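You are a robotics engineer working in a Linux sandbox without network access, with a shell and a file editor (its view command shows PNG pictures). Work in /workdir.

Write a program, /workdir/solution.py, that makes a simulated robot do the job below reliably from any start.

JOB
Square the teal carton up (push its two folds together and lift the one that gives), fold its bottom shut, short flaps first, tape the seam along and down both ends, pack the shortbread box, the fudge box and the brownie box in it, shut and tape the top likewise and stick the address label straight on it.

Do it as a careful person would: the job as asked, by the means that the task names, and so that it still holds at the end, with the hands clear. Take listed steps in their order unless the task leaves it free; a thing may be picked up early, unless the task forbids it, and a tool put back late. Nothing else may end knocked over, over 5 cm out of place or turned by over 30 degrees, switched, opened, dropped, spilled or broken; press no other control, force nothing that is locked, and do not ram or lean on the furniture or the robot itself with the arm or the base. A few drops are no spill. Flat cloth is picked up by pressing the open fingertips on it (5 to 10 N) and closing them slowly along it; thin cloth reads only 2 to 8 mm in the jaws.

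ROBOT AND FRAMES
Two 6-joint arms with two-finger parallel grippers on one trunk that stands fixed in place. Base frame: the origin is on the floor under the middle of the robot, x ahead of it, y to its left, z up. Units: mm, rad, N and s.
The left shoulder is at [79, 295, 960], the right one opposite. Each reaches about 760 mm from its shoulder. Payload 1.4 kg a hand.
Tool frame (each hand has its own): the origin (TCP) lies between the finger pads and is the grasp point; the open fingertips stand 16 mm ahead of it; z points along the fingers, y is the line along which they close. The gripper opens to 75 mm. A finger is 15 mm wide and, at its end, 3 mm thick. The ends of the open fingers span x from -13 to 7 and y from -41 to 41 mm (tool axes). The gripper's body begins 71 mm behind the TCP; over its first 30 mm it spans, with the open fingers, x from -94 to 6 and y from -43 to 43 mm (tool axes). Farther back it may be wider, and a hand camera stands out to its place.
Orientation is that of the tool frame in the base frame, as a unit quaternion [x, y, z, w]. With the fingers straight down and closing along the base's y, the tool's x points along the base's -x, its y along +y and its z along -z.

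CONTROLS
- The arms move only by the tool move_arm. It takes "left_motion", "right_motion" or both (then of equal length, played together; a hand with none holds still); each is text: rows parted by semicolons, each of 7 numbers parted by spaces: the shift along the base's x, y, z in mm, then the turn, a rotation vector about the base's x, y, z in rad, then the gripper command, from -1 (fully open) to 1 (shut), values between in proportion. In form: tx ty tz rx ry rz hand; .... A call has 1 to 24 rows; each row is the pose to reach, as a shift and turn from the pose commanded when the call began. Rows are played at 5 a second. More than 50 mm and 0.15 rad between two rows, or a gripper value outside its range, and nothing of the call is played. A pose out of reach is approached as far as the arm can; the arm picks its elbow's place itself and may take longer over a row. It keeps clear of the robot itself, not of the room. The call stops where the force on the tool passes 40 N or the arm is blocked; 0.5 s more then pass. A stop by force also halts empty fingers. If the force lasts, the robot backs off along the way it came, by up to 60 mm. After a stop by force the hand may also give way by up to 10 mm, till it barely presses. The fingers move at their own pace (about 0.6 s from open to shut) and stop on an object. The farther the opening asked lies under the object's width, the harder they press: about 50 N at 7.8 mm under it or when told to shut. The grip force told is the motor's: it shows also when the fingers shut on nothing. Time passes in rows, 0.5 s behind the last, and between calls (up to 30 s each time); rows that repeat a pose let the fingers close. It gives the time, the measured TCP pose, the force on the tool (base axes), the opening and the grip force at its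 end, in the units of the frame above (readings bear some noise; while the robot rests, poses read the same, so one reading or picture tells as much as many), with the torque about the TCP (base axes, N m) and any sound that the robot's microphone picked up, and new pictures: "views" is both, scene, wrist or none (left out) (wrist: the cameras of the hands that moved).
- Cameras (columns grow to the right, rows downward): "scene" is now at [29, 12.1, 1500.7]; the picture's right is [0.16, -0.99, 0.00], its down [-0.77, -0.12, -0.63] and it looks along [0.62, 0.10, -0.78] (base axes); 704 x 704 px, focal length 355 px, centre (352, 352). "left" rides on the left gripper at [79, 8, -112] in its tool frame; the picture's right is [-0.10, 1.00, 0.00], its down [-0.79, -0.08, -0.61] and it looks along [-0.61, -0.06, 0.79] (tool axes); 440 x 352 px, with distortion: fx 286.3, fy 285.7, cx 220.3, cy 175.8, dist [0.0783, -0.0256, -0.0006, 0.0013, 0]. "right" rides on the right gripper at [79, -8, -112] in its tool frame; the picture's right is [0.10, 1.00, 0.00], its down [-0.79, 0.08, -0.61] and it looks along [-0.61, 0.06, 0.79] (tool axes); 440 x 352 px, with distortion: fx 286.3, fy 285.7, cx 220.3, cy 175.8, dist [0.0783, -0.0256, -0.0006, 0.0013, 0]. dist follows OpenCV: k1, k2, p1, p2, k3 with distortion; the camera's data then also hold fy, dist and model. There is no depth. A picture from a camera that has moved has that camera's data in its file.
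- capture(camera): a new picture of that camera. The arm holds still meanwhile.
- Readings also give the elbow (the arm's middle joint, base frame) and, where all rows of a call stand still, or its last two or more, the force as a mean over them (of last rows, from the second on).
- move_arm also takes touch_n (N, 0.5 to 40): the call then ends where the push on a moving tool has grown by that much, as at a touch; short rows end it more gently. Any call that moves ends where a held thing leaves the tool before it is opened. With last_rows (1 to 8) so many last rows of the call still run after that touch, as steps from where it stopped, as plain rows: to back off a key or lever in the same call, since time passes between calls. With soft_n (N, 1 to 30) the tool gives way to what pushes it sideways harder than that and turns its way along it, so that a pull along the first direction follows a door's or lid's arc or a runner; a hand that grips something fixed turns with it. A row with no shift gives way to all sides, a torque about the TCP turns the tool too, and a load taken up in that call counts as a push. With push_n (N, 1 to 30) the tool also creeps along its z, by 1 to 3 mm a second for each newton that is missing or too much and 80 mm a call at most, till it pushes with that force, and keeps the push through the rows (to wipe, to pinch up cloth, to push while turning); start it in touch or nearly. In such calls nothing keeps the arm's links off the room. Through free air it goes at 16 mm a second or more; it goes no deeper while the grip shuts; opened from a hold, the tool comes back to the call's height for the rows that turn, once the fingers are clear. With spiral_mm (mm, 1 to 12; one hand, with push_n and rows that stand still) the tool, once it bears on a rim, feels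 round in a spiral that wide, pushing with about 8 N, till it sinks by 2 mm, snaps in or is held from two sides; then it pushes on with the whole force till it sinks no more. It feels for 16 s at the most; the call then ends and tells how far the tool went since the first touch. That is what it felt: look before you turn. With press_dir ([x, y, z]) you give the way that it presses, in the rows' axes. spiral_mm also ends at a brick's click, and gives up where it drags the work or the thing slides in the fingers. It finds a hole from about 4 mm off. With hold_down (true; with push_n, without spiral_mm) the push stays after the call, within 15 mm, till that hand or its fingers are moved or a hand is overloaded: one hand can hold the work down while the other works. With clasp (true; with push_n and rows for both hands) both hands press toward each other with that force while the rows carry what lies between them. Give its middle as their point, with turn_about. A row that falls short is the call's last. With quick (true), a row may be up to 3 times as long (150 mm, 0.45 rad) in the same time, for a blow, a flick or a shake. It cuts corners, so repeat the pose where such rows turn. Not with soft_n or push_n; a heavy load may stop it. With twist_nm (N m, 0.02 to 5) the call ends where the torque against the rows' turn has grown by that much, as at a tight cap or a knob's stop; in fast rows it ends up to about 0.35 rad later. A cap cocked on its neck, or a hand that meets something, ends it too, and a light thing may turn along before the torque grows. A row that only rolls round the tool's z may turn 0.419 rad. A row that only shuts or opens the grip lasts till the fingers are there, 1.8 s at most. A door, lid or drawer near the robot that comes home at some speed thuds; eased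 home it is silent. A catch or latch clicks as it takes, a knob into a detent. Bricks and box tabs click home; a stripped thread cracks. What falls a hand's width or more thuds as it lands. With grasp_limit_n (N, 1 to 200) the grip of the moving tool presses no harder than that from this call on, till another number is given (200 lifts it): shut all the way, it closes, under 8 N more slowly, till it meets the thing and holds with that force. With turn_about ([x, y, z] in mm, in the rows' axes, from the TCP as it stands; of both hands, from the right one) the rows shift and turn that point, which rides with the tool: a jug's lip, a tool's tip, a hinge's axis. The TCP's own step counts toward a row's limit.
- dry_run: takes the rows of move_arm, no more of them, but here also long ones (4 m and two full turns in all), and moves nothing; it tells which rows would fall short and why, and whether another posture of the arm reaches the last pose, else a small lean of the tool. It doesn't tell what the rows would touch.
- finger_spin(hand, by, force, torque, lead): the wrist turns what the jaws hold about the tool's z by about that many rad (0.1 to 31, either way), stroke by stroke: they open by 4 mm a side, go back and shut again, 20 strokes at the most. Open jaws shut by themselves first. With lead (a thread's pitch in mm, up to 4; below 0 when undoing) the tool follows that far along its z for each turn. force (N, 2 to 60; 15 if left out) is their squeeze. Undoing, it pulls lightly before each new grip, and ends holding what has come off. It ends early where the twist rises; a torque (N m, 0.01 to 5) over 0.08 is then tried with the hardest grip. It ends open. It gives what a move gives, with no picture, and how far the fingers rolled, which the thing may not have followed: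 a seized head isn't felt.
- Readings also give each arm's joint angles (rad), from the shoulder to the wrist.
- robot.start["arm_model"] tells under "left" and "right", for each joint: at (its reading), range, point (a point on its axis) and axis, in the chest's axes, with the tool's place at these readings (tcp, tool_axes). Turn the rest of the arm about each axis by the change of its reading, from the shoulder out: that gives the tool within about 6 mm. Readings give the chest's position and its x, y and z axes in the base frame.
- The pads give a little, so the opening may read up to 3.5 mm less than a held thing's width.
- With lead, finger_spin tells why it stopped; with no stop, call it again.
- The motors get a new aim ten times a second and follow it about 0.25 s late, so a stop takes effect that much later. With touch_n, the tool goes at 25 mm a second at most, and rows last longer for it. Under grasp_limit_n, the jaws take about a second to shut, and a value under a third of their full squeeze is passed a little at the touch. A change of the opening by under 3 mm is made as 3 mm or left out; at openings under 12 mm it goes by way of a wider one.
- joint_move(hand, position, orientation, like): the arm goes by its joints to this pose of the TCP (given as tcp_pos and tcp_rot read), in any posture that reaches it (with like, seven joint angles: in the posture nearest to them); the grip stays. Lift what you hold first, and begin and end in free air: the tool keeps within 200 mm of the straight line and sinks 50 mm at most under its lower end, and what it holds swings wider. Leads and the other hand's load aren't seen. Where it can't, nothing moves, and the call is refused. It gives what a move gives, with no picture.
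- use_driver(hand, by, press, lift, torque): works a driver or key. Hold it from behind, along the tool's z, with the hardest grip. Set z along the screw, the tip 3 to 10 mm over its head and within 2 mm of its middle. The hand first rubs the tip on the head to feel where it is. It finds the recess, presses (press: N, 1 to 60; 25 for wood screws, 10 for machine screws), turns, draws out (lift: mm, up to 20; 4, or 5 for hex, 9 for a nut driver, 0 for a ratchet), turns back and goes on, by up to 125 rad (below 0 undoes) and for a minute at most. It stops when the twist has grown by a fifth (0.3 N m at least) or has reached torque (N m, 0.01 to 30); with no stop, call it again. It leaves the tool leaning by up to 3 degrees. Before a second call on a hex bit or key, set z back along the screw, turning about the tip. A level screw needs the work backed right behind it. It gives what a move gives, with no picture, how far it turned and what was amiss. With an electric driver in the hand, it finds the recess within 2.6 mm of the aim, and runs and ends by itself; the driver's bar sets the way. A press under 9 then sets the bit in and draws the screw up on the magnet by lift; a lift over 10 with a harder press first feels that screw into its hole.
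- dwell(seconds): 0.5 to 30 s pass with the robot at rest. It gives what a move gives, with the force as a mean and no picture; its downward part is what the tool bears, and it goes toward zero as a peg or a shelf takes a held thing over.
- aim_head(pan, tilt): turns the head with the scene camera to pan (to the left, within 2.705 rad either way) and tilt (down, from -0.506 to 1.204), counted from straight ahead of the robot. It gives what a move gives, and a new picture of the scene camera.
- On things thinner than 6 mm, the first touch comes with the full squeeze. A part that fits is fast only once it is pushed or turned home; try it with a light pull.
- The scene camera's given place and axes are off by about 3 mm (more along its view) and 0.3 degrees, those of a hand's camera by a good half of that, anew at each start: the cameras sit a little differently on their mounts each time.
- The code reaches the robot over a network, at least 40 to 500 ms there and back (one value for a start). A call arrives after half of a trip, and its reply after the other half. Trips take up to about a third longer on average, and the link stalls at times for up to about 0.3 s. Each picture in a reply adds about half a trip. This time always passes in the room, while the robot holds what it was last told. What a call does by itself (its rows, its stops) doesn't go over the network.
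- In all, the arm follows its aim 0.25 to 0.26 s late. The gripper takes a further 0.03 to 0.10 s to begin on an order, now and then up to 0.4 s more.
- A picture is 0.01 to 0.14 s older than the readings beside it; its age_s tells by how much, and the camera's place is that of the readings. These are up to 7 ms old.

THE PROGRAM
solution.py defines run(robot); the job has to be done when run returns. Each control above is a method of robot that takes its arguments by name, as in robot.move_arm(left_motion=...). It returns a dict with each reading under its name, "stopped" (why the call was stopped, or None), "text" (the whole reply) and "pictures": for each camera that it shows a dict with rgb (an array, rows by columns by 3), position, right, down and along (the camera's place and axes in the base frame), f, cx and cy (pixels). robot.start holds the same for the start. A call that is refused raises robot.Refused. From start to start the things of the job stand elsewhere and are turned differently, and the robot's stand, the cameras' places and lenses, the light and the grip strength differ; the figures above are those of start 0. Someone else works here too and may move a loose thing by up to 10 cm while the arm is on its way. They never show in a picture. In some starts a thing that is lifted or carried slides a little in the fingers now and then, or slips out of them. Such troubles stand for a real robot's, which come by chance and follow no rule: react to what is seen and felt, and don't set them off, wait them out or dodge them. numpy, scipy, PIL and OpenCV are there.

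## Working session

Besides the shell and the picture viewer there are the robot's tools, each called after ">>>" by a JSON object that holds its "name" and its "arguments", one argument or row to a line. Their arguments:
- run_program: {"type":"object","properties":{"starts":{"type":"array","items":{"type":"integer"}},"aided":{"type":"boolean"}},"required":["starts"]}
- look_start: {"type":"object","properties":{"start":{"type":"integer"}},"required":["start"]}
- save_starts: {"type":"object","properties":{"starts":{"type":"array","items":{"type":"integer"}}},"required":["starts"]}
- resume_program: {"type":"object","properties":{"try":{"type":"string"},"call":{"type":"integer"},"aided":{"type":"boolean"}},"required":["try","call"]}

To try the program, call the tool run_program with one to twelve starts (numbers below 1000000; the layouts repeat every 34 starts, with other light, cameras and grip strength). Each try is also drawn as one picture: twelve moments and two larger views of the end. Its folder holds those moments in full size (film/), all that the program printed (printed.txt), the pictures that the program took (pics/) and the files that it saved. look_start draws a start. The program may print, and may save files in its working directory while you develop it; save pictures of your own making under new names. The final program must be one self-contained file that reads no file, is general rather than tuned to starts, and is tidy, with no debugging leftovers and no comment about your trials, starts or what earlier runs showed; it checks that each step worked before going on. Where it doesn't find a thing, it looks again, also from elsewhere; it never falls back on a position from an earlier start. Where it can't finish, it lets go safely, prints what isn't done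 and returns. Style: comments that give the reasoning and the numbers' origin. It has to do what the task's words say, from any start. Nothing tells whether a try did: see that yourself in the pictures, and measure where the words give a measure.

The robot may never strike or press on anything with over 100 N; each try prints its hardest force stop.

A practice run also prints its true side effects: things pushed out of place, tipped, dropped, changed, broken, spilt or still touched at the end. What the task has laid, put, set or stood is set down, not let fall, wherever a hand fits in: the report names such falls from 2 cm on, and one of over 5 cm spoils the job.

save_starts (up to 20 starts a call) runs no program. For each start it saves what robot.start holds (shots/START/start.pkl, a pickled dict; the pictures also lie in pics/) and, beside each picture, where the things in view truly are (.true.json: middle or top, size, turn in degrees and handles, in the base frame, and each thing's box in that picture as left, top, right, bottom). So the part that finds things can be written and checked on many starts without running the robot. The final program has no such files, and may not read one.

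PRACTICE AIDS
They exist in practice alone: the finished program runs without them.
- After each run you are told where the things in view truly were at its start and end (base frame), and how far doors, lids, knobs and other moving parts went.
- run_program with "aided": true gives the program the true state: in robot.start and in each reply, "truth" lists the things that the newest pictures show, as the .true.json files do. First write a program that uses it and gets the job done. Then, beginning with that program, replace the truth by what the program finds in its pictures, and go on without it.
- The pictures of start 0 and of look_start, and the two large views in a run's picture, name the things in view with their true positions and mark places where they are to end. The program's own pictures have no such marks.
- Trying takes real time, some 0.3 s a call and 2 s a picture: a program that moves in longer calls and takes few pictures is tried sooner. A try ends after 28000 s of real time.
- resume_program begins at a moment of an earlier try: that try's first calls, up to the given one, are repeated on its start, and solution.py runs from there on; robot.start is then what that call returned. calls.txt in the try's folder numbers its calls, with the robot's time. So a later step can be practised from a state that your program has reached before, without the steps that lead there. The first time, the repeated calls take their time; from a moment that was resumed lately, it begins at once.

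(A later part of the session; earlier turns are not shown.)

```bash
cd /workdir; cat v2/h_job.py
```

```text
# ----------------------------------------------------------------- the job

# At rest the hands are out to the sides, and the scene camera sees the whole table.
REST = {hand: Key(*forward(hand, vec(1.15 * SIDE[hand], -0.1, 1.7, 1.1, 0, 0))) for hand in HANDS}
UNKNOWN = Block((600, 0, TABLE + 45), np.eye(3), (800, 1600, 90))  # whatever may lie on the table
STATION_YAW = rad(-55)  # the seam points at the left shoulder, and the right wrist can lead the gun along it


class Job:
    def __init__(self, robot):
        self.arms = Arms(robot)
        self.eyes = Eyes(self.arms)
        self.edge = self.c = self.station = self.gun_home = self.gun_work = self.grip = None
        self.places = {}  # x, y and yaw of what lies on the table
        self.packed = {}  # toward which end of the carton each box lies

    # ---- moving about

    def things(self, *but):
        return [leaflets(self.edge)] + [b for name, place in self.places.items() if name not in but for b in solid(name, place)]

    def blocks(self, *but):
        return self.things(*but) + self.c.blocks()

    def park(self, *hands, blocks=()):
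        goals = {hand: REST[hand] for hand in hands or HANDS if norm(self.arms.goal[hand].p - REST[hand].p) > 1}
        if goals:
            travel(self.arms, self.blocks() + list(blocks), **goals)

    def reach(self, blocks=None, held=None, **goals):
        """Take hands to their keys, with the other one at rest."""
        for hand in set(HANDS) - set(goals):
            self.park(hand)
        travel(self.arms, blocks or self.blocks(), held, **goals)
        self.arms.settle(*goals)

    def let_go(self):
        """After trouble the hands relax, open and draw back along their fingers."""
        for hand in HANDS:
            if norm(self.arms.goal[hand].p - REST[hand].p) > 1 and not (hand == 'right' and self.grip):
                key = Key(*self.arms.pose(hand), min(75, self.arms.opening(hand) + 25))
                backs = [key.but(60 * part * unit(way)) for part in (1, 0.5) for way in (Z / 2 - key.R[:, 2], Z, -key.R[:, 2])]
                self.arms.move(12, **{hand: [key] * 3 + [k for k in backs if solve(hand, [k])[2][0] > 0][:1]})

    def attempt(self, step, *args, look=None, tries=4):
        """A step that went wrong is begun anew, after a fresh look."""
        for left in range(tries)[::-1]:
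            try:
                return step(*args)
            except Trouble as trouble:
                if not left:
                    raise
                print('trying again:', trouble)
            self.let_go()
            (look or self.see_carton)()

    def hold(self, hand, width, what):
        """Check that the jaws have shut on something so thick; the pads give by up to 3.5 mm."""
        if not max(width - 6, 1) < self.arms.opening(hand) < width + 3:
            raise Trouble('the %s is not in the jaws' % what)

    # ---- looking

    def look_at(self, x, y, height, distance):
        at, blocks = vec(x, y, TABLE + height), self.blocks() + [UNKNOWN]
        hand, key = plan_look(at, distance, blocks, self.c.blocks() if self.c.turns else [])
        self.reach(blocks, **{hand: key})
        return self.eyes.look(hand)

    def locate(self, name):
        """The scene camera suggests where a thing lies, and a hand's camera confirms it; else that one searches the table."""
        model, _, height, size, _, turn = LOOKS[name]
        self.places.pop(name, None)
        self.park(blocks=[UNKNOWN])
        guesses, tried = find(self.eyes.look(), name, self.edge)[:2], [ZERO]
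        sweep = [(self.edge + x, y) for y in (150, -100, -350, -550) for x in (100, 280)]
        for _ in range(20):
            if guesses:
                guess = guesses.pop(0)[0]
                view = self.look_at(*guess[:2], height, 200 + 1.2 * size)
                tried.append(guess)
                place, share = fit(view, model, guess, 30, turn if name in BOXES else 0.3)
                if share * view.coverage(model(*place)) > 0.5:
                    self.places[name] = place
                    return
            elif sweep:
                view = self.look_at(*sweep.pop(0), height, 330)
            else:
                break
            guesses = [g for g in find(view, name, self.edge)[:1] if g[1] > 0.35 and cdist([g[0]], tried).min() > 10] + guesses
        raise Trouble('the %s was not found' % name)

    def look_again(self, hand, name, span=20, turn=0.15):
        """From just before the grip, where the arm's errors are nearly those of the grip itself."""
        model, view = handle_parts if name == 'tape gun' else LOOKS[name][0], self.eyes.look(hand)
        place, share = fit(view, model, self.places[name], span, turn)
        if share < 0.45:
            raise Trouble('the %s has moved' % name)
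        self.places[name] = place

    def see_carton(self, *states):
        """Find the carton near where it should be, in the likeliest of these states."""
        states = states or [self.c]
        self.park(blocks=[b for c in states for b in c.blocks()])
        view = self.eyes.look()
        for span, turn in ((30, 0.2), (140, 0.7)):
            self.c, share = max((fit_carton(view, c, span, turn) for c in states), key=lambda found: found[1])
            if share > 0.65:
                return
        if share < 0.4:
            self.c = states[0]
            raise Trouble('the carton does not look as it should')

    def carton_unmoved(self):
        seen, share = fit_carton(self.eyes.look(), self.c, 12, 0.05)
        if share < 0.4 or norm(seen.middle - self.c.middle) > 10:
            raise Trouble('the carton has moved')

    def find_flat(self):
        travel(self.arms, [UNKNOWN], **REST)
        view = self.eyes.look()
        self.edge = table_edge(view)
        found = find(view, 'carton', self.edge)
        if not found or found[0][1] < 0.5:
            raise Trouble('the flat carton was not found')
        self.c = flat_at(*found[0][0])
        return view

    def calibrate(self, views, blocks, near):
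        """The hands are read up to 6 degrees off; their cameras' views of the flat carton tell by how much."""
        for hand in HANDS:
            for key in calibration_keys(hand, self.c, blocks, near):
                self.reach(blocks, **{hand: key})
                views.append(self.eyes.look(hand))
        self.park(blocks=blocks)
        self.carton_unmoved()
        self.c, shares = self.eyes.calibrate(views, self.c)
        views[1:] = [view for view, share in zip(views[1:], shares[1:]) if share > 0.3]
        if min(sum(view.camera == hand for view in views) for hand in HANDS) < 3:
            raise Trouble('the hands\' cameras disagree')

    def survey(self):
        self.arms.robot.aim_head(pan=-0.1, tilt=1.0)
        views = [self.find_flat()]
        self.calibrate(views, self.things() + [UNKNOWN], False)
        for place, _ in find(views[0], 'tray', self.edge)[:1]:
            self.places['tray'] = place
        for name in ('label', *BOXES, 'tape gun'):
            self.locate(name)
        self.calibrate(views, self.blocks(), True)
        # Both arms reach best at (470, -130). The standing carton needs 160 mm all round, more toward the gun's nose.
        x, y = min(max(self.edge + 145, 470), self.edge + DEPTH - 140), min(-130, self.places['label'][1] - 205)
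        self.station = vec(x, max(y, self.places['tape gun'][1] + 300), STATION_YAW)
        self.gun_home = self.places['tape gun']
        self.gun_work = work_place(self.gun_home, [leaflets(self.edge)] + disc((*self.station[:2], TABLE), 150, 400))

    # ---- making room

    def slide(self, hand, keys, force):
        """Press on a thing and draw it along, till the joints' readings show that the hand has gone the whole way."""
        arms, down = self.arms, -force * Z
        arms.move(8, **{hand: [keys[0], keys[0].but(force=down)]})
        goal = arms.pose(hand)[0] + keys[-1].p - keys[0].p
        pull = 0.5 * force * unit(keys[-1].p - keys[0].p)  # card on the table rubs with about half of the load
        arms.move(8, **{hand: [key.but(force=down + pull) for key in keys[1:]]})
        for _ in range(4):
            miss = (goal - arms.pose(hand)[0]) * (1, 1, 0)
            if norm(miss) < 6 or miss @ pull < 0:
                break
            pull = pull + 0.06 * miss + 0.6 * unit(miss)
            arms.move(8, **{hand: [keys[-1].but(force=down + pull)] * 2})
        key = keys[-1].but(-miss)
        arms.move(12, **{hand: [key.but(force=down), key, key.but(40 * Z)]})

    def flat_stages(self, to):
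        start, end = [vec(*c.middle[:2], c.yaw) for c in (self.c, to)]
        return [flat_at(*place) for place in np.linspace(start, end, 5)]

    def slide_flat(self, to):
        stages = self.flat_stages(to)
        hand, keys, _ = plan_press([c.middle for c in stages], [c.yaw - self.c.yaw for c in stages], 75, self.things(), [(-1.2, 1.2)])
        self.reach(**{hand: keys[0].but(40 * Z)})
        self.carton_unmoved()
        self.slide(hand, keys, 7)
        self.see_carton(to)

    def draw_nearer(self, name):
        """A box beyond the jaws' reach is drawn toward the robot by its top."""
        def points():
            box = box_at(name, *self.places[name])
            return [box.at(0, 0, box.size[2] / 2) - gone * X for gone in np.linspace(0, 40, 4)]
        hand, keys, _ = plan_press(points(), [0] * 4, 44, self.things(name), [(-0.35, 0.35)])
        before = points()[0]
        self.reach(**{hand: keys[0].but(40 * Z)})
        self.look_again(hand, name)
        self.slide(hand, [k.but(points()[0] - before) for k in keys], 6)
        self.locate(name)

    def grab(self, hand, name, grip_of):
        """Take a box with 15 N, which doesn't dent it, and lift it just clear of the others."""
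        self.reach(**{hand: grip_of(box_at(name, *self.places[name])).but(50 * Z)})
        self.look_again(hand, name)
        grip = grip_of(box_at(name, *self.places[name]))
        self.arms.move(10, **{hand: [grip.but(40 * Z), grip]})
        self.arms.move(options=dict(grasp_limit_n=15), **{hand: [grip.but(width=0)] * 7})
        self.hold(hand, BOXES[name][1], name)
        self.arms.move(12, **{hand: grip.but(40 * Z, width=0, weight=1.0)})
        self.hold(hand, BOXES[name][1], name)

    def relay(self, name, keep_clear):
        """Put a box out of the way, if possible where the right hand can take it for packing."""
        blocks, corner = self.blocks(name), (self.edge, self.places['tape gun'][1] - 40)
        plan = plan_relay(box_at(name, *self.places[name]), name, blocks, corner, keep_clear)
        if not plan:
            return self.draw_nearer(name)
        _, hand, way, v, spot = plan
        self.grab(hand, name, lambda box: pick_key(box, way, *v))
        put = box_key(spot, way, *v[:2]).but(weight=1.0)
        travel(self.arms, blocks, {hand: box_held(spot, put)}, **{hand: put.but(45 * Z)})
        self.arms.move(8, **{hand: [put, put.but(weight=0, force=-Z)]})
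        self.hold(hand, BOXES[name][1], name)
        free = put.but(weight=0, width=75)
        self.arms.move(15, **{hand: [free] * 4 + [free.but(50 * Z)]})
        self.places[name] = vec(*spot.middle[:2], azimuth(spot.R[:, 0]))
        return self.look_again(hand, name, 35, 0.4)

    def gun_room(self):
        """What the gun sweeps when it is turned."""
        return [b for place in np.linspace(self.gun_home, self.gun_work, 4) for b in solid('tape gun', place)]

    def make_room(self):
        """The flat carton is laid where both hands get at it, and no box stays where it is going to move."""
        x, y, _ = self.station
        gun = self.places['tape gun']
        flat = flat_at(min(x, 475), max(gun[1] + 290, y - 75, -235), -np.pi / 2)
        # The hands need room to the left of the flat carton and in front of it; behind the standing one they don't reach.
        zones = (flat.middle, (270, 425, 200)), (flat.middle - 150 * X, (130, 220, 200)), ((x + 150, y, TABLE), (300, 320, 200))
        keep_clear = disc((x, y, TABLE), 165, 200) + self.gun_room() + [Block(middle, np.eye(3), size) for middle, size in zones]

        def meets(name, blocks):
            box = box_at(name, *self.places[name])
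            outline = vec([box.at(x, y, 0) for x in np.linspace(-0.5, 0.5, 4) * box.size[0] for y in (-26, 26)]) * (1, 1, 0) + TABLE * Z
            return min(b.distance(outline).min() for b in blocks) < 4
        slides = 0
        for _ in range(14):
            # Pressed by two fingertips, the carton follows only roughly; after two tries, less will do.
            laid = norm(self.c.middle - flat.middle) < 16 + 7 * slides and abs(self.c.yaw - flat.yaw) < rad(7 + 3 * slides)
            swept = [] if laid else [Block(c.middle, c.R, (362, 255, 200)) for c in self.flat_stages(flat)[1:]]
            in_way = [name for name in BOXES if swept and meets(name, swept)]
            if not laid and not in_way:
                self.attempt(self.slide_flat, flat)
                slides += 1
                continue
            name = next((name for name in in_way + list(BOXES) if meets(name, swept + keep_clear)), None)
            if not name:
                return
            self.attempt(lambda: meets(name, swept + keep_clear) and self.relay(name, swept + keep_clear), look=lambda: self.locate(name))
        raise Trouble('there is no room for the carton')

    # ---- squaring up

    def pry_flap(self):
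        """Under the edge of the upper bottom flap there is a gap of 5 mm: the lower finger feels for it and wedges it up."""
        arms, c = self.arms, self.c
        keys, lift, _ = plan_pry(c, self.things())
        self.reach(**{hand: k[0] for hand, k in keys.items()})
        self.carton_unmoved()
        R = keys['right'][0].R
        ahead, edge, normal = c.R[:, 1], flap_edge(c, 0), raised(c, lift)[1]

        def low(p, force=ZERO, width=PRY_WIDTH):
            return lower_finger(p, R, width, force)

        def tip():
            return arms.pose('right')[0] - low(ZERO).p
        hold, top = keys['left'][1], edge + 12 * ahead + CARD * Z
        arms.move(20, left=hold.but(10 * Z, force=ZERO), right=low(top + 12 * Z))
        arms.move(6, left=hold, right=[low(top), low(top - 3 * Z, -1.5 * Z)])
        # Where the finger meets the flap's face gives the height; where it then meets its edge, the distance.
        up = (tip() - top)[2]
        start = (edge - 12 * ahead) * (1, 1, 0) + (TABLE + CARD + up) * Z
        arms.move(10, right=[low(top + (up + 8) * Z), low(start + 16 * Z), low(start)])
        arms.move(5, right=low(start + 20 * ahead - (tip() - start)[2] * Z))
        p = tip()
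        shift = ((p - edge) @ ahead) * ahead + up * Z
        arms.move(5, right=[low(p, 2 * ahead), low(p + 3 * Z, 2.5 * ahead + Z)])
        angles = rad(np.arange(0, 60, 0.5))
        heights = [flap_edge(c, a) @ normal for a in angles]
        for _ in range(10):
            angle = np.interp((tip() - shift) @ normal, heights, angles)
            if angle > rad(27):
< truncated lines 294-338 >
...right=key)
        self.hold('right', CARD, 'flap')
        self.stand(key, dip, skew, side)

    def square(self):
        self.see_carton()
        self.attempt(self.swing)

    def stand(self, key, dip, skew, side):
        arms, (x, y, yaw) = self.arms, self.station
        to = self.c.but(turns=1, yaw=yaw + np.pi).moved_to(vec(x, y))
        keys = stand_keys(self.c, key, to, dip, skew, side)[0]
        arms.move(25, right=keys[:-1])
        arms.move(8, right=keys[-1])
        key = keys[-1].but(force=ZERO, width=50)
        arms.move(15, right=[key.but(width=0), key.but(width=30), key, key.but(-90 * key.R[:, 2])])
        # Half a turn later the carton looks the same, but the flap that was held is now that of the near wall.
        self.c = folded(to.but(yaw=yaw).moved_to(to.middle), ['front'], -0.7 * dip)
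        self.see_carton()

    # ---- folding

    def grip_flap(self, hand, keys):
        self.reach(**{hand: keys[0]})
        self.carton_unmoved()
        self.arms.move(15, dict(grasp_limit_n=45), **{hand: keys[1:2] + keys[2:3] * 5})
        self.hold(hand, CARD, 'flap')

    def centre(self):
        """The standing carton is drawn to the station by a flap."""
        to = self.c.but(yaw=self.station[2]).moved_to(self.station)
        for _ in range(3):
            if norm(self.c.middle - to.middle) < 20 and abs(self.c.yaw - to.yaw) < rad(4):
                return
            hand, keys, *_ = plan_drag(self.c, to, self.things())
            self.grip_flap(hand, keys)
            self.arms.move(12, **{hand: keys[3:9]})
            self.arms.move(15, **{hand: [keys[9]] * 2 + keys[10:]})
            self.c = to.but(flaps=self.c.flaps)
            self.see_carton()

    def bend(self, wall):
        """A flap keeps 0.58 of the angle at which it was held for some seconds."""
        hand, keys, _, v = plan_bend(self.c, wall, self.things())
        self.grip_flap(hand, keys)
        self.arms.move(12, **{hand: keys[3:8]})
        self.arms.wait(4 if wall in HANDS else 9)
        self.hold(hand, CARD, 'flap')
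        self.arms.move(15, **{hand: [keys[8], keys[9], keys[9], keys[10]]})
        self.c = folded(self.c, [wall], 0.58 * v[2])
        self.see_carton()

    def fold_short(self):
        """Both short flaps are pushed far into the carton, so that they come to rest level."""
        arms, c = self.arms, self.c
        v = plan_short(c, self.things())[0]
        self.reach(**{hand: short_key(c, hand, 0, 0, v) for hand in HANDS})
        self.carton_unmoved()
        push, aim, lever = np.full(2, SHORT_NM * 1000 / LEVER), np.full(2, rad(42)), np.full(2, LEVER)
        arms.move(10, **{hand: [short_key(c, hand, rad(24), 0, v), short_key(c, hand, aim[0], 0.8 * push[0], v)] for hand in HANDS})
        for turn in range(20):
            angle, reach = np.transpose([short_state(c, hand, arms.pose(hand)[0]) for hand in HANDS])
            if angle.min() > OVERBENT - rad(5):
                break
            if angle.mean() < rad(60):  # so far the pushes are mostly level, and any difference would slide the carton
                angle[:] = angle.mean()
            push = np.clip(push + 4 * (aim - angle) * (turn > 0), 2, 9)
            aim, lever = np.minimum(angle + rad(13), OVERBENT), np.clip(lever + (LEVER - reach) / 2, 42, 75)
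            arms.move(10, **{hand: short_key(c, hand, aim[i], push[i], v, lever[i]) for i, hand in enumerate(HANDS)})
        arms.wait(8)
        keys = {hand: [short_key(c, hand, rad(a), 0, v) for a in (125, 100, 70)] for hand in HANDS}
        arms.move(20, **{hand: k + [k[-1].but(70 * Z)] for hand, k in keys.items()})
        if angle.min() < rad(110):
            raise Trouble('a short flap did not go down')
        self.c = folded(c, HANDS, np.pi / 2)
        self.see_carton()

    def fold(self):
        self.attempt(self.centre)
        for wall in HANDS:
            self.attempt(self.bend, wall)
        self.attempt(self.fold_short)
        self.attempt(self.centre)
        for wall in long_walls(self.c)[::-1]:
            self.attempt(self.bend, wall)

    # ---- taping

    def pivot_gun(self, to):
        self.reach(right=plan_pivot(self.places['tape gun'], to, self.blocks('tape gun'))[0][0].but(70 * Z, width=48))
        before = self.places['tape gun']
        self.look_again('right', 'tape gun')
        # The handle's ends hardly show from here, so only what is seen across it counts.
        along = heading(before[2])
        self.places['tape gun'] -= ((self.places['tape gun'] - before) @ along) * along
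        keys = plan_pivot(self.places['tape gun'], to, self.blocks('tape gun'))[0]
        self.arms.move(15, right=[keys[0].but(up * Z, width=48) for up in (50, 0)])
        self.arms.jaws('right', 0, grasp_limit_n=200)
        self.hold('right', HANDLE.size[1], 'tape gun')
        self.arms.move(20, right=keys)
        self.arms.jaws('right', 48)
        self.arms.move(right=keys[-1].but(80 * Z, width=48))
        self.places['tape gun'] = to

    def see_grip(self):
        """How the gun lies in the jaws: it may slide along and across them and turn about their line."""
        view, (tip, R) = self.eyes.look('right'), self.arms.pose('right')

        def grip(v):
            return WORK_GRIP[0] + (v[0], 0, v[1]), spin(1, v[2]) @ WORK_GRIP[1]

        def stage(v):
            G = R @ grip(v)[1].T
            return gun_parts(tip - G @ grip(v)[0], G)
        v, shares = refine([view], stage, ZERO, (5, 4, 0.06), (30, 20, 12, 8), 2.5)
        self.grip = WORK_GRIP
        return v, shares

    def take_gun(self):
        if norm((self.places['tape gun'] - self.gun_work) / (25, 25, 0.2)) > 1:
            self.pivot_gun(self.gun_work)
        self.reach(right=gun_key(*gun_at(*self.places['tape gun'])).but(80 * Z, width=48, weight=0))
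        self.look_again('right', 'tape gun')
        key = gun_key(*gun_at(*self.places['tape gun']))
        self.arms.move(15, right=[key.but(up * Z, width=48, weight=0) for up in (50, 0)])
        self.arms.jaws('right', 0, grasp_limit_n=200)
        self.hold('right', HANDLE.size[1], 'tape gun')
        self.arms.move(18, right=[key.but(weight=2.5)] + [key.but(up * Z) for up in (10, 20, 100)])
        self.hold('right', HANDLE.size[1], 'tape gun')
        self.grip = WORK_GRIP

    def put_gun(self):
        key = gun_key(*gun_at(*self.places['tape gun']), self.grip)
        travel(self.arms, self.blocks('tape gun'), {'right': gun_held(self.grip)}, right=key.but(80 * Z))
        self.arms.move(10, right=[key.but(10 * Z), key, key.but(weight=0)])
        free = key.but(width=48, weight=0)
        self.arms.move(20, right=[free] * 3 + [free.but(90 * Z)])
        self.grip = None

    def shut_long(self):
        """The left hand's two fingertips press both long flaps down, and keep them there."""
        keys = plan_seam(self.c, self.things('tape gun'))
        travel(self.arms, self.blocks('tape gun'), left=keys[0].but(40 * Z, force=ZERO))
        self.arms.move(10, left=keys[0].but(force=ZERO))
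        self.arms.move(8, left=keys)
        self.c = folded(self.c, WALLS, np.pi / 2)
        seen, share = fit_carton(self.eyes.look(), self.c, 20, 0.1)
        if share < 0.4:
            raise Trouble('the long flaps are not shut')
        self.c = seen

    def run_tape(self):
        """Up the right end, along the seam and down the left end; the roller's touches tell where the faces are."""
        arms, c, things = self.arms, self.c, self.things('tape gun')
        roller, first, press = Roller(arms, c, self.grip), rad(85), -5 * Z
        for gap in (15, 6):
            roller.go(-WALL - gap, -LEG, first, free='xz')
        roller.go(-WALL, -LEG, first, 3.5 * X, 'z')
        start = roller.place()[0]
        roller.go(start, -25, first, 3.5 * X, 'z')
        roller.go(start, -2, first, 3.5 * X)
        # It is lifted round the corner, since pressing on that would push the carton away.
        roller.go(start - 1, -2, first)
        for x, z, force in ((0, 18, ZERO), (16, 18, ZERO), (16, ROLLER, press / 2), (16, ROLLER, press)):
            roller.go(start + x, z, first + x / 460, force, 'x')
        for x, pitch in ((-75, 95), (-45, 105)):
            roller.go(x, ROLLER, rad(pitch), press, 'x')
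        # The tape holds the flaps now; the left hand makes way, and steadies the carton against the tape's pull.
        off = arms.goal['left'].but(force=ZERO)
        arms.move(8, left=[off, off.but(30 * Z)])
        steady = plan_steady(c, things)[0]
        off = steady.but(force=ZERO)
        travel(arms, things + c.blocks(), left=off.but(25 * Z))
        arms.move(6, left=[off, steady])
        end = start + 2 * WALL
        for x, pitch in ((0, rad(118)), (40, rad(132)), (75, LAST_PITCH)):
            roller.go(x, ROLLER, pitch, press, 'x')
        top = roller.place()[2] - ROLLER
        roller.go(end - 24, ROLLER, LAST_PITCH, press)
        for x, z, free in ((-22, 15, 'x'), (4, 15, 'xz'), (4, -3, 'xz')):
            roller.go(end + x, top + z, LAST_PITCH, free=free)
        roller.go(end, top - 3, LAST_PITCH, -2.5 * X, 'z')
        end = roller.place()[0]
        for z, free in ((-3, 'z'), (-25, ''), (2 - LEG, '')):
            roller.go(end, top + z, LAST_PITCH, -4 * X, free)
        # Tipping the gun back brings its blade onto the tape.
        roller.heard = ''
        for pitch in rad([138, 130, 122, 114, 106]):
            roller.go(end, top + 2 - LEG, pitch, -4 * X)
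            if 'snap' in roller.heard:
                break
        roller.go(end + 10, -LEG, pitch + rad(8))
        roller.go(WALL + 40, -LEG, pitch + rad(8))
        roller.go(WALL + 40, 60, rad(110), step=15)
        roller.go(-200, 70, rad(80), step=25)
        arms.move(left=[off, off.but(30 * Z)])
        self.park('left')

    def tape(self):
        self.attempt(self.take_gun, look=lambda: self.locate('tape gun'))
        ready = tape_key(self.c, vec(-WALL - 50, 0, -LEG), rad(80))
        travel(self.arms, self.blocks('tape gun'), {'right': gun_held()}, right=ready)
        self.see_grip()
        self.shut_long()
        self.run_tape()
        self.put_gun()
        self.see_carton()

    def put_gun_back(self):
        self.attempt(self.pivot_gun, self.gun_home, look=lambda: self.locate('tape gun'))

    # ---- turning over and packing

    def see_tumbled(self):
        self.see_carton(*[self.c.but(turns=(self.c.turns + more) % 4).moved_to(self.c.middle) for more in range(4)])

    def lay_down(self):
        c = self.c
        to = c.but(turns=2).moved_to(self.station + 25 * cross(Z, c.R[:, 0]))
        keys = plan_lay_down(c, to, self.things())[0]
        self.reach(**{hand: k[0] for hand, k in keys.items()})
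        self.carton_unmoved()
        self.arms.move(8, **{hand: k[1:3] for hand, k in keys.items()})
        self.c = to
        self.arms.move(4, **{hand: k[3] for hand, k in keys.items()})
        self.arms.wait(1.5)
        self.arms.move(4, **{hand: k[4] for hand, k in keys.items()})
        self.arms.move(8, **{hand: k[5:] for hand, k in keys.items()})

    def stand_upright(self, turns):
        to = self.c.but(turns=turns, yaw=self.station[2]).moved_to(self.station)
        hand, keys, *_ = plan_upright(self.c, to, self.things())
        self.grip_flap(hand, keys)
        self.arms.move(15, **{hand: keys[3:10]})
        self.c = to
        self.hold(hand, CARD, 'flap')
        self.arms.move(6, **{hand: keys[10]})
        self.arms.move(15, **{hand: keys[11:12] * 2 + keys[12:]})

    def turn_over(self):
        def quarter_turn():
            if self.c.turns == 1:
                self.lay_down()
            elif self.c.turns != 3:
                self.stand_upright(3)
            self.see_tumbled()
        for _ in range(6):
            self.attempt(quarter_turn, look=self.see_tumbled)
            if self.c.turns == 3:
                return
        raise Trouble('the carton did not turn over')

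    def pack_box(self, name):
        arms, c = self.arms, self.c
        ends = [-self.packed['fudge box']] if name == 'brownie box' else [1, -1]
        for _ in range(4):
            box = box_at(name, *self.places[name])
            (take, end), v, margin = plan_pack(c, box, name, ends, self.things(name))
            if margin.min() > 5:
                break
            self.relay(name, disc(c.middle, 150, 400))
        self.grab('right', name, lambda box: pack_grip(box, name, take, *v))
        keys = [k.but(weight=1.0) for k in pack_keys(c, name, end, *v)]
        travel(arms, self.blocks(name), {'right': box_held(box, pack_grip(box, name, take, *v))}, right=keys[0])
        arms.settle('right')
        arms.move(10, right=keys[1:])
        self.hold('right', box.size[1], name)
        keys = [k.but(weight=0, width=box.size[1] + 7) for k in keys[::-1]]
        arms.move(12, right=keys[:1] * 4 + keys[1:])
        del self.places[name]
        self.packed[name] = end
        self.see_carton()

    def pack(self):
        self.attempt(self.centre)
        for name in BOXES:
            self.attempt(self.pack_box, name, look=lambda: (self.see_carton(), self.locate(name)))

    # ---- labelling

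    def take_label(self):
        self.locate('label')
        label = label_at(*self.places['label'])
        side, dip, _ = plan_label(label, self.c, self.things())
        key = pinch_key(label, side, dip)
        self.reach(left=key.but(-40 * key.R[:, 2]))
        self.arms.move(8, left=key)
        self.arms.jaws('left', 0, grasp_limit_n=200)
        self.arms.move(6, left=peel_keys(label, key))
        return side

    def stick_label(self):
        side = self.attempt(self.take_label)
        keys = lay_keys(self.c, side, LAYING)
        self.reach(held={'left': vec([[0, 0, z, 25] for z in (25, 60)])}, left=keys[0])
        self.arms.move(5, left=keys[1:])
        keys = [k.but(width=10) for k in lay_keys(self.c, side, ((78, 8), (100, 10), (120, 50)))]
        self.arms.move(5, left=keys[:1] * 3 + keys[1:])
        self.smooth_label()

    def smooth_label(self):
        place = label_place(self.c)
        points = [place.at(x, 0, 0) for x in (30, 0, -30)]
        hand, keys, _ = plan_press(points, [0] * 3, 26, self.things(), [(self.c.yaw - 0.3, self.c.yaw + 0.3)], ['left'])
        self.reach(**{hand: keys[0].but(30 * Z)})
        for key in keys:
            self.arms.move(8, **{hand: [key.but(15 * Z), key, key.but(force=-6 * Z), key.but(force=-6 * Z), key, key.but(15 * Z)]})
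        self.see_carton()

    def steps(self):
        return [('look the table over', lambda: self.attempt(self.survey, look=self.find_flat, tries=3)), ('make room', self.make_room), ('square the carton up', self.square),
                ('fold the bottom', self.fold), ('tape the bottom', self.tape), ('turn the carton over', self.turn_over),
                ('pack the boxes', self.pack), ('fold the top', self.fold), ('tape the top', self.tape),
                ('put the tape gun back', self.put_gun_back), ('stick the label on', self.stick_label)]
```

```bash
cd /workdir; sed -n 290,342p v2/h_job.py; cat v2/z_dev.py
```

```text
        heights = [flap_edge(c, a) @ normal for a in angles]
        for _ in range(10):
            angle = np.interp((tip() - shift) @ normal, heights, angles)
            if angle > rad(27):
                break
            push = max(arms.push('right') @ normal + 2, 3.5)
            arms.move(right=[low(shift + flap_edge(c, angle) + (6 + 26 * angle) * R[:, 2], push * normal)] * 2)
        shift -= 2 * Z
        bend, further, loose, away = [k.but(shift) for k in keys['right'][3:]]
        shutting = [low(shift + flap_edge(c, angle) + 20 * R[:, 2], 5 * normal, width) for width in (PRY_WIDTH, 18, 4)]
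        arms.move(6, dict(grasp_limit_n=45), right=shutting + [bend] * 4)
        self.hold('right', CARD + 4, 'flap')
        # Held bent for some seconds, the flap stays up by itself.
        arms.move(10, right=further)
        arms.wait(6)
        off = hold.but(force=ZERO)
        arms.move(12, right=[loose.but(width=0)] * 2 + [loose] * 2 + [away])
        arms.move(12, left=[off, off.but(40 * Z)])
        self.c = with_flap(c, RAISED)
        self.see_carton()

    def swing(self):
        """The left hand pushes its fold toward the other one, which the right hand lifts by the flap next to it."""
        arms = self.arms
        if not self.c.flaps[BOTTOM, 'back']:
            self.pry_flap()
        c = self.c
        swing, side, _ = plan_swing(c, self.things())
        keys, entry, (dip, skew) = swing_keys(c, swing, side), entry_keys(c, *swing[3:5], side), swing[3:5]
        first = keys['left'][0].but(force=ZERO)
        self.reach(left=first.but(40 * Z), right=entry[0])
        self.carton_unmoved()
        arms.move(8, left=[first.but(10 * Z), first, first.but(force=-4 * Z)])
        arms.move(10, dict(grasp_limit_n=45), right=entry[1:] + [entry[-1].but(width=0)] * 5)
        self.c = with_flap(c, 0)
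        self.hold('right', CARD + 2, 'flap')
        arms.move(10, **keys)
        self.hold('right', CARD, 'flap')
        # The folds spring back, so they are bent well past square and held there.
        self.c = c = swing_stages(self.c, swing)[-1]
        keys, off = overbend_keys(c, dip, skew, side), arms.goal['left'].but(force=ZERO)
        arms.move(10, left=off, right=keys[0])
        arms.move(left=[off.but(10 * Z - 45 * off.R[:, 2]), off.but(60 * Z - 130 * off.R[:, 2])])
        self.park('left')
        arms.move(10, right=keys[1:])
        arms.wait(8)
        self.c = c = c.but(shear=np.pi / 2)
        key = flap_key(c, dip, skew, side)
        arms.move(10, right=key)
        self.hold('right', CARD, 'flap')
        self.stand(key, dip, skew, side)

    def square(self):

import pickle,traceback,builtins
np.set_printoptions(precision=2,suppress=True,linewidth=170)
I=lambda v: ','.join('%d'%round(x) for x in np.ravel(v))
MARK=None; UPTO=99
LOGF=open('log.txt','a'); JOB=[None]; LOOKED=[]; TRUTH={}
def log(*a): builtins.print('%d'%JOB[0].arms.robot.n,*a,file=LOGF,flush=True)
class Count:
    def __init__(s,r,n=0): s.r=r; s.n=n; s.start=r.start; s.Refused=r.Refused
    def __getattr__(s,k):
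        def f(**kw):
            s.n+=1; r=getattr(s.r,k)(**kw); h=[l for l in r['text'].splitlines() if l.startswith('heard')]
            if h and 'rip' not in h[0] or r.get('stopped'): log('   !',r.get('stopped'),*h)
            if r.get('truth') is not None and k=='capture': TRUTH.clear(); TRUTH.update({t['name']:t for t in r['truth']})
            return r
        return f
CLS={'Key':Key,'Block':Block,'Carton':Carton}
def pack(o):
    if isinstance(o,dict): return {k:pack(v) for k,v in o.items()}
    if isinstance(o,list): return [pack(v) for v in o]
    if type(o).__name__ in CLS: return ('@',type(o).__name__,vars(o))
    return o
def unpack(o):
    if isinstance(o,dict): return {k:unpack(v) for k,v in o.items()}
    if isinstance(o,list): return [unpack(v) for v in o]
    if isinstance(o,tuple) and len(o)==3 and isinstance(o[0],str) and o[0]=='@': x=object.__new__(CLS[o[1]]); x.__dict__.update(o[2]); return x
    return o
def state(job):
    return pack({'arms':{k:v for k,v in vars(job.arms).items() if k not in('robot','reading')},'job':{k:v for k,v in vars(job).items() if k not in('arms','eyes')},'error':job.eyes.error,'reading':{k:v for k,v in job.arms.reading.items() if k.startswith(('left_','right_'))}})
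OPP={'front':'back','back':'front','left':'right','right':'left'}
def true_carton(T,c0):
    out=[]
    for swap in (0,1):
        c=c0.but(); P={}; name=lambda w: OPP[w] if swap else w
        for n,t in T.items():
            w=n.split()
            if not n.startswith('teal carton') or 'centre' not in t: continue
            if n.endswith('flap'): k=(TOP if w[3]=='top' else BOTTOM),name(w[2]); c.flaps[k]=rad(t['now']); P[k]=t['centre']
            elif n.endswith('wall'): c.shear=rad(180-t['now'] if w[2]=='back' else t['now']); P[name(w[2])]=t['centre']
            elif n=='teal carton': P[name('front')]=t['centre']
        def res(v):
            B=c.but(x=v[0],y=v[1],yaw=v[2]).panels()
            return np.r_[np.ravel([B[k].middle[:2]-p[:2] for k,p in P.items()]),0.01*(v[0]-c0.x),0.01*(v[1]-c0.y),3*(v[2]-c0.yaw)]
        r=least_squares(res,[c.x,c.y,c.yaw]); out.append((r.cost+50*abs(r.x[2]-c0.yaw),c.but(x=r.x[0],y=r.x[1],yaw=r.x[2])))
    return min(out,key=lambda o:o[0])[1]
def tell(c):
    e=upper_end(c); return '%s y%.0f t%d s%.0f f%s'%(I(c.middle[:2]),np.degrees(c.yaw),c.turns,np.degrees(c.shear),I(np.degrees([c.flaps[e if c.turns%2 else BOTTOM,w] for w in WALLS])))
def true_place(name):
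    T=TRUTH
    if name in BOXES and name in T: return I([*T[name]['centre'],T[name]['yaw'],T[name].get('tilt',0)])
    if name=='label' and 'address label' in T: t=T['address label']; return I([*t['centre'],t['yaw']+90])
    if name=='tape gun' and 'red tape gun' in T: t=T['red tape gun']; return I([*(vec(t['centre'])+spin(2,rad(t['yaw']))@(GUN_CENTRE-vec(-141,46,0))),t['yaw']])
def wrapf(owner,name,after=None,before=None):
    f=getattr(owner,name) if owner else globals()[name]
    def g(*a,**k):
        if before: before(*a,**k)
        r=f(*a,**k)
        if after: after(r,*a,**k)
        return r
    setattr(owner,name,g) if owner else globals().__setitem__(name,g)
def looked(v,eyes,cam='scene'):
    LOOKED.append(dict(n=eyes.arms.robot.n,cam=cam,truth=dict(TRUTH),state=pickle.dumps(state(JOB[0])),pic={k:(cv2.imencode('.png',np.asarray(x))[1] if k=='rgb' else x) for k,x in eyes.arms.reading['pictures'][cam].items()}))
    pickle.dump(LOOKED[-1],open('look_%04d.pkl'%LOOKED[-1]['n'],'wb')); LOOKED.clear()
wrapf(Eyes,'look',looked)
wrapf(Eyes,'calibrate',lambda r,e,*a: log('calib',tell(r[0]),'true',tell(true_carton(TRUTH,r[0])),I(100*r[1]),e.error['scene'][:3].round(1),*[np.degrees(e.arms.zero[h]).round(1) for h in HANDS]))
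wrapf(None,'fit_carton',lambda r,v,c,span,turn: log('  carton',span,'%.2f'%r[1],tell(r[0]),'true',tell(true_carton(TRUTH,r[0]))))
wrapf(None,'fit',lambda r,v,m,around,span,turn: span in(20,30) and log('  fit',v.camera,span,I([*r[0][:2],np.degrees(r[0][2])]),'%.2f %.2f'%(r[1],v.coverage(m(*r[0])))))
placed=lambda name: name in JOB[0].places and I([*JOB[0].places[name][:2],np.degrees(JOB[0].places[name][2])])
wrapf(Job,'locate',lambda r,j,name: log('locate',name,placed(name),'true',true_place(name)))
wrapf(Job,'look_again',lambda r,j,h,name,*a: log('again',h,name,placed(name),'true',true_place(name)))
wrapf(Job,'hold',before=lambda j,h,w,what: log('  hold',what,j.arms.opening(h)))
wrapf(Job,'see_grip',lambda r,j: log('grip',r))
wrapf(Roller,'go',lambda r,s,x,z,p,*a,**k: log('  roll %d,%d,%d'%(x,z,np.degrees(p)),I(s.place()),*[l[6:] for l in s.arms.reading['text'].splitlines() if l.startswith('heard')]))
for nm in 'slide_flat draw_nearer relay pry_flap swing lay_down stand_upright stand centre bend fold_short pivot_gun take_gun put_gun shut_long run_tape pack_box take_label smooth_label let_go'.split():
    if hasattr(Job,nm): wrapf(Job,nm,before=lambda j,*a,nm=nm: log(nm.upper(),*[x for x in a if isinstance(x,str)]))
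for nm,pick in dict(plan_pry=lambda r:I(r[2]),plan_swing=lambda r:(I(np.degrees(r[0][:5])),I(r[2])),plan_pivot=lambda r:I(r[1]),plan_bend=lambda r:(r[0],I(r[2])),plan_short=lambda r:I(r[1]),plan_lay_down=lambda r:I(r[1]),plan_upright=lambda r:(r[0],I(r[2]),r[3]),plan_steady=lambda r:I(r[1]),plan_pack=lambda r:(r[0],I(r[2])),plan_label=lambda r:(r[0],I(r[2])),plan_relay=lambda r:r and (int(r[0]),r[1],r[2],r[3].round(2).tolist(),I(r[4].middle))).items():
    wrapf(None,nm,lambda r,*a,nm=nm,pick=pick,**k: log('  ',nm,pick(r)))
VERB=[0]
def moved(r,arms,*a,**k):
    if VERB[0]:
        for h in HANDS:
            if h in k: g=arms.goal[h]; p,R=arms.pose(h); log('     ',h,'goal',I(g.p),'miss',I(p-g.p),I(np.degrees(to_vector(R@g.R.T))),'F',I(g.force),'w',arms.opening(h))
wrapf(Arms,'move',moved)
wrapf(Job,'slide',lambda *a:VERB.__setitem__(0,0),lambda *a:VERB.__setitem__(0,1))
wrapf(None,'short_state',lambda r,c,h,tip: log('     ',h[0],I([np.degrees(r[0]),r[1]]),I(JOB[0].arms.goal[h].force)))
def print(*a,**k):
    builtins.print(*a,**k)
    if JOB[0]: log('PRINT',*a)
def run(robot):
    first=0
    if MARK is None: job=Job(Count(robot))
    else:
        n,first,st=pickle.loads(MARK); st=unpack(st); r=Count(robot,n); r.start={**st['reading'],**robot.start}
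        job=Job(r); job.arms.__dict__.update(st['arms']); job.__dict__.update(st['job']); job.eyes.error=st['error']
    JOB[0]=job; done=[]
    try:
        if 'prelude' in globals(): prelude(job)
        for i,(name,step) in enumerate(job.steps()):
            if first<=i<UPTO:
                log('=====',i,name,job.arms.reading.get('clock')); step(); done.append('%d:%d'%(i+1,job.arms.robot.n))
                pickle.dump((job.arms.robot.n,i+1,state(job)),open('mark_%d.pkl'%(i+1),'wb'))
    except Exception as e:
        print('TROUBLE',repr(e),[(f.name,f.lineno) for f in traceback.extract_tb(e.__traceback__) if f.name not in('g','<lambda>','run','attempt')])
    print(*done)
    job.arms.robot.aim_head(pan=0,tilt=-0.5)
```

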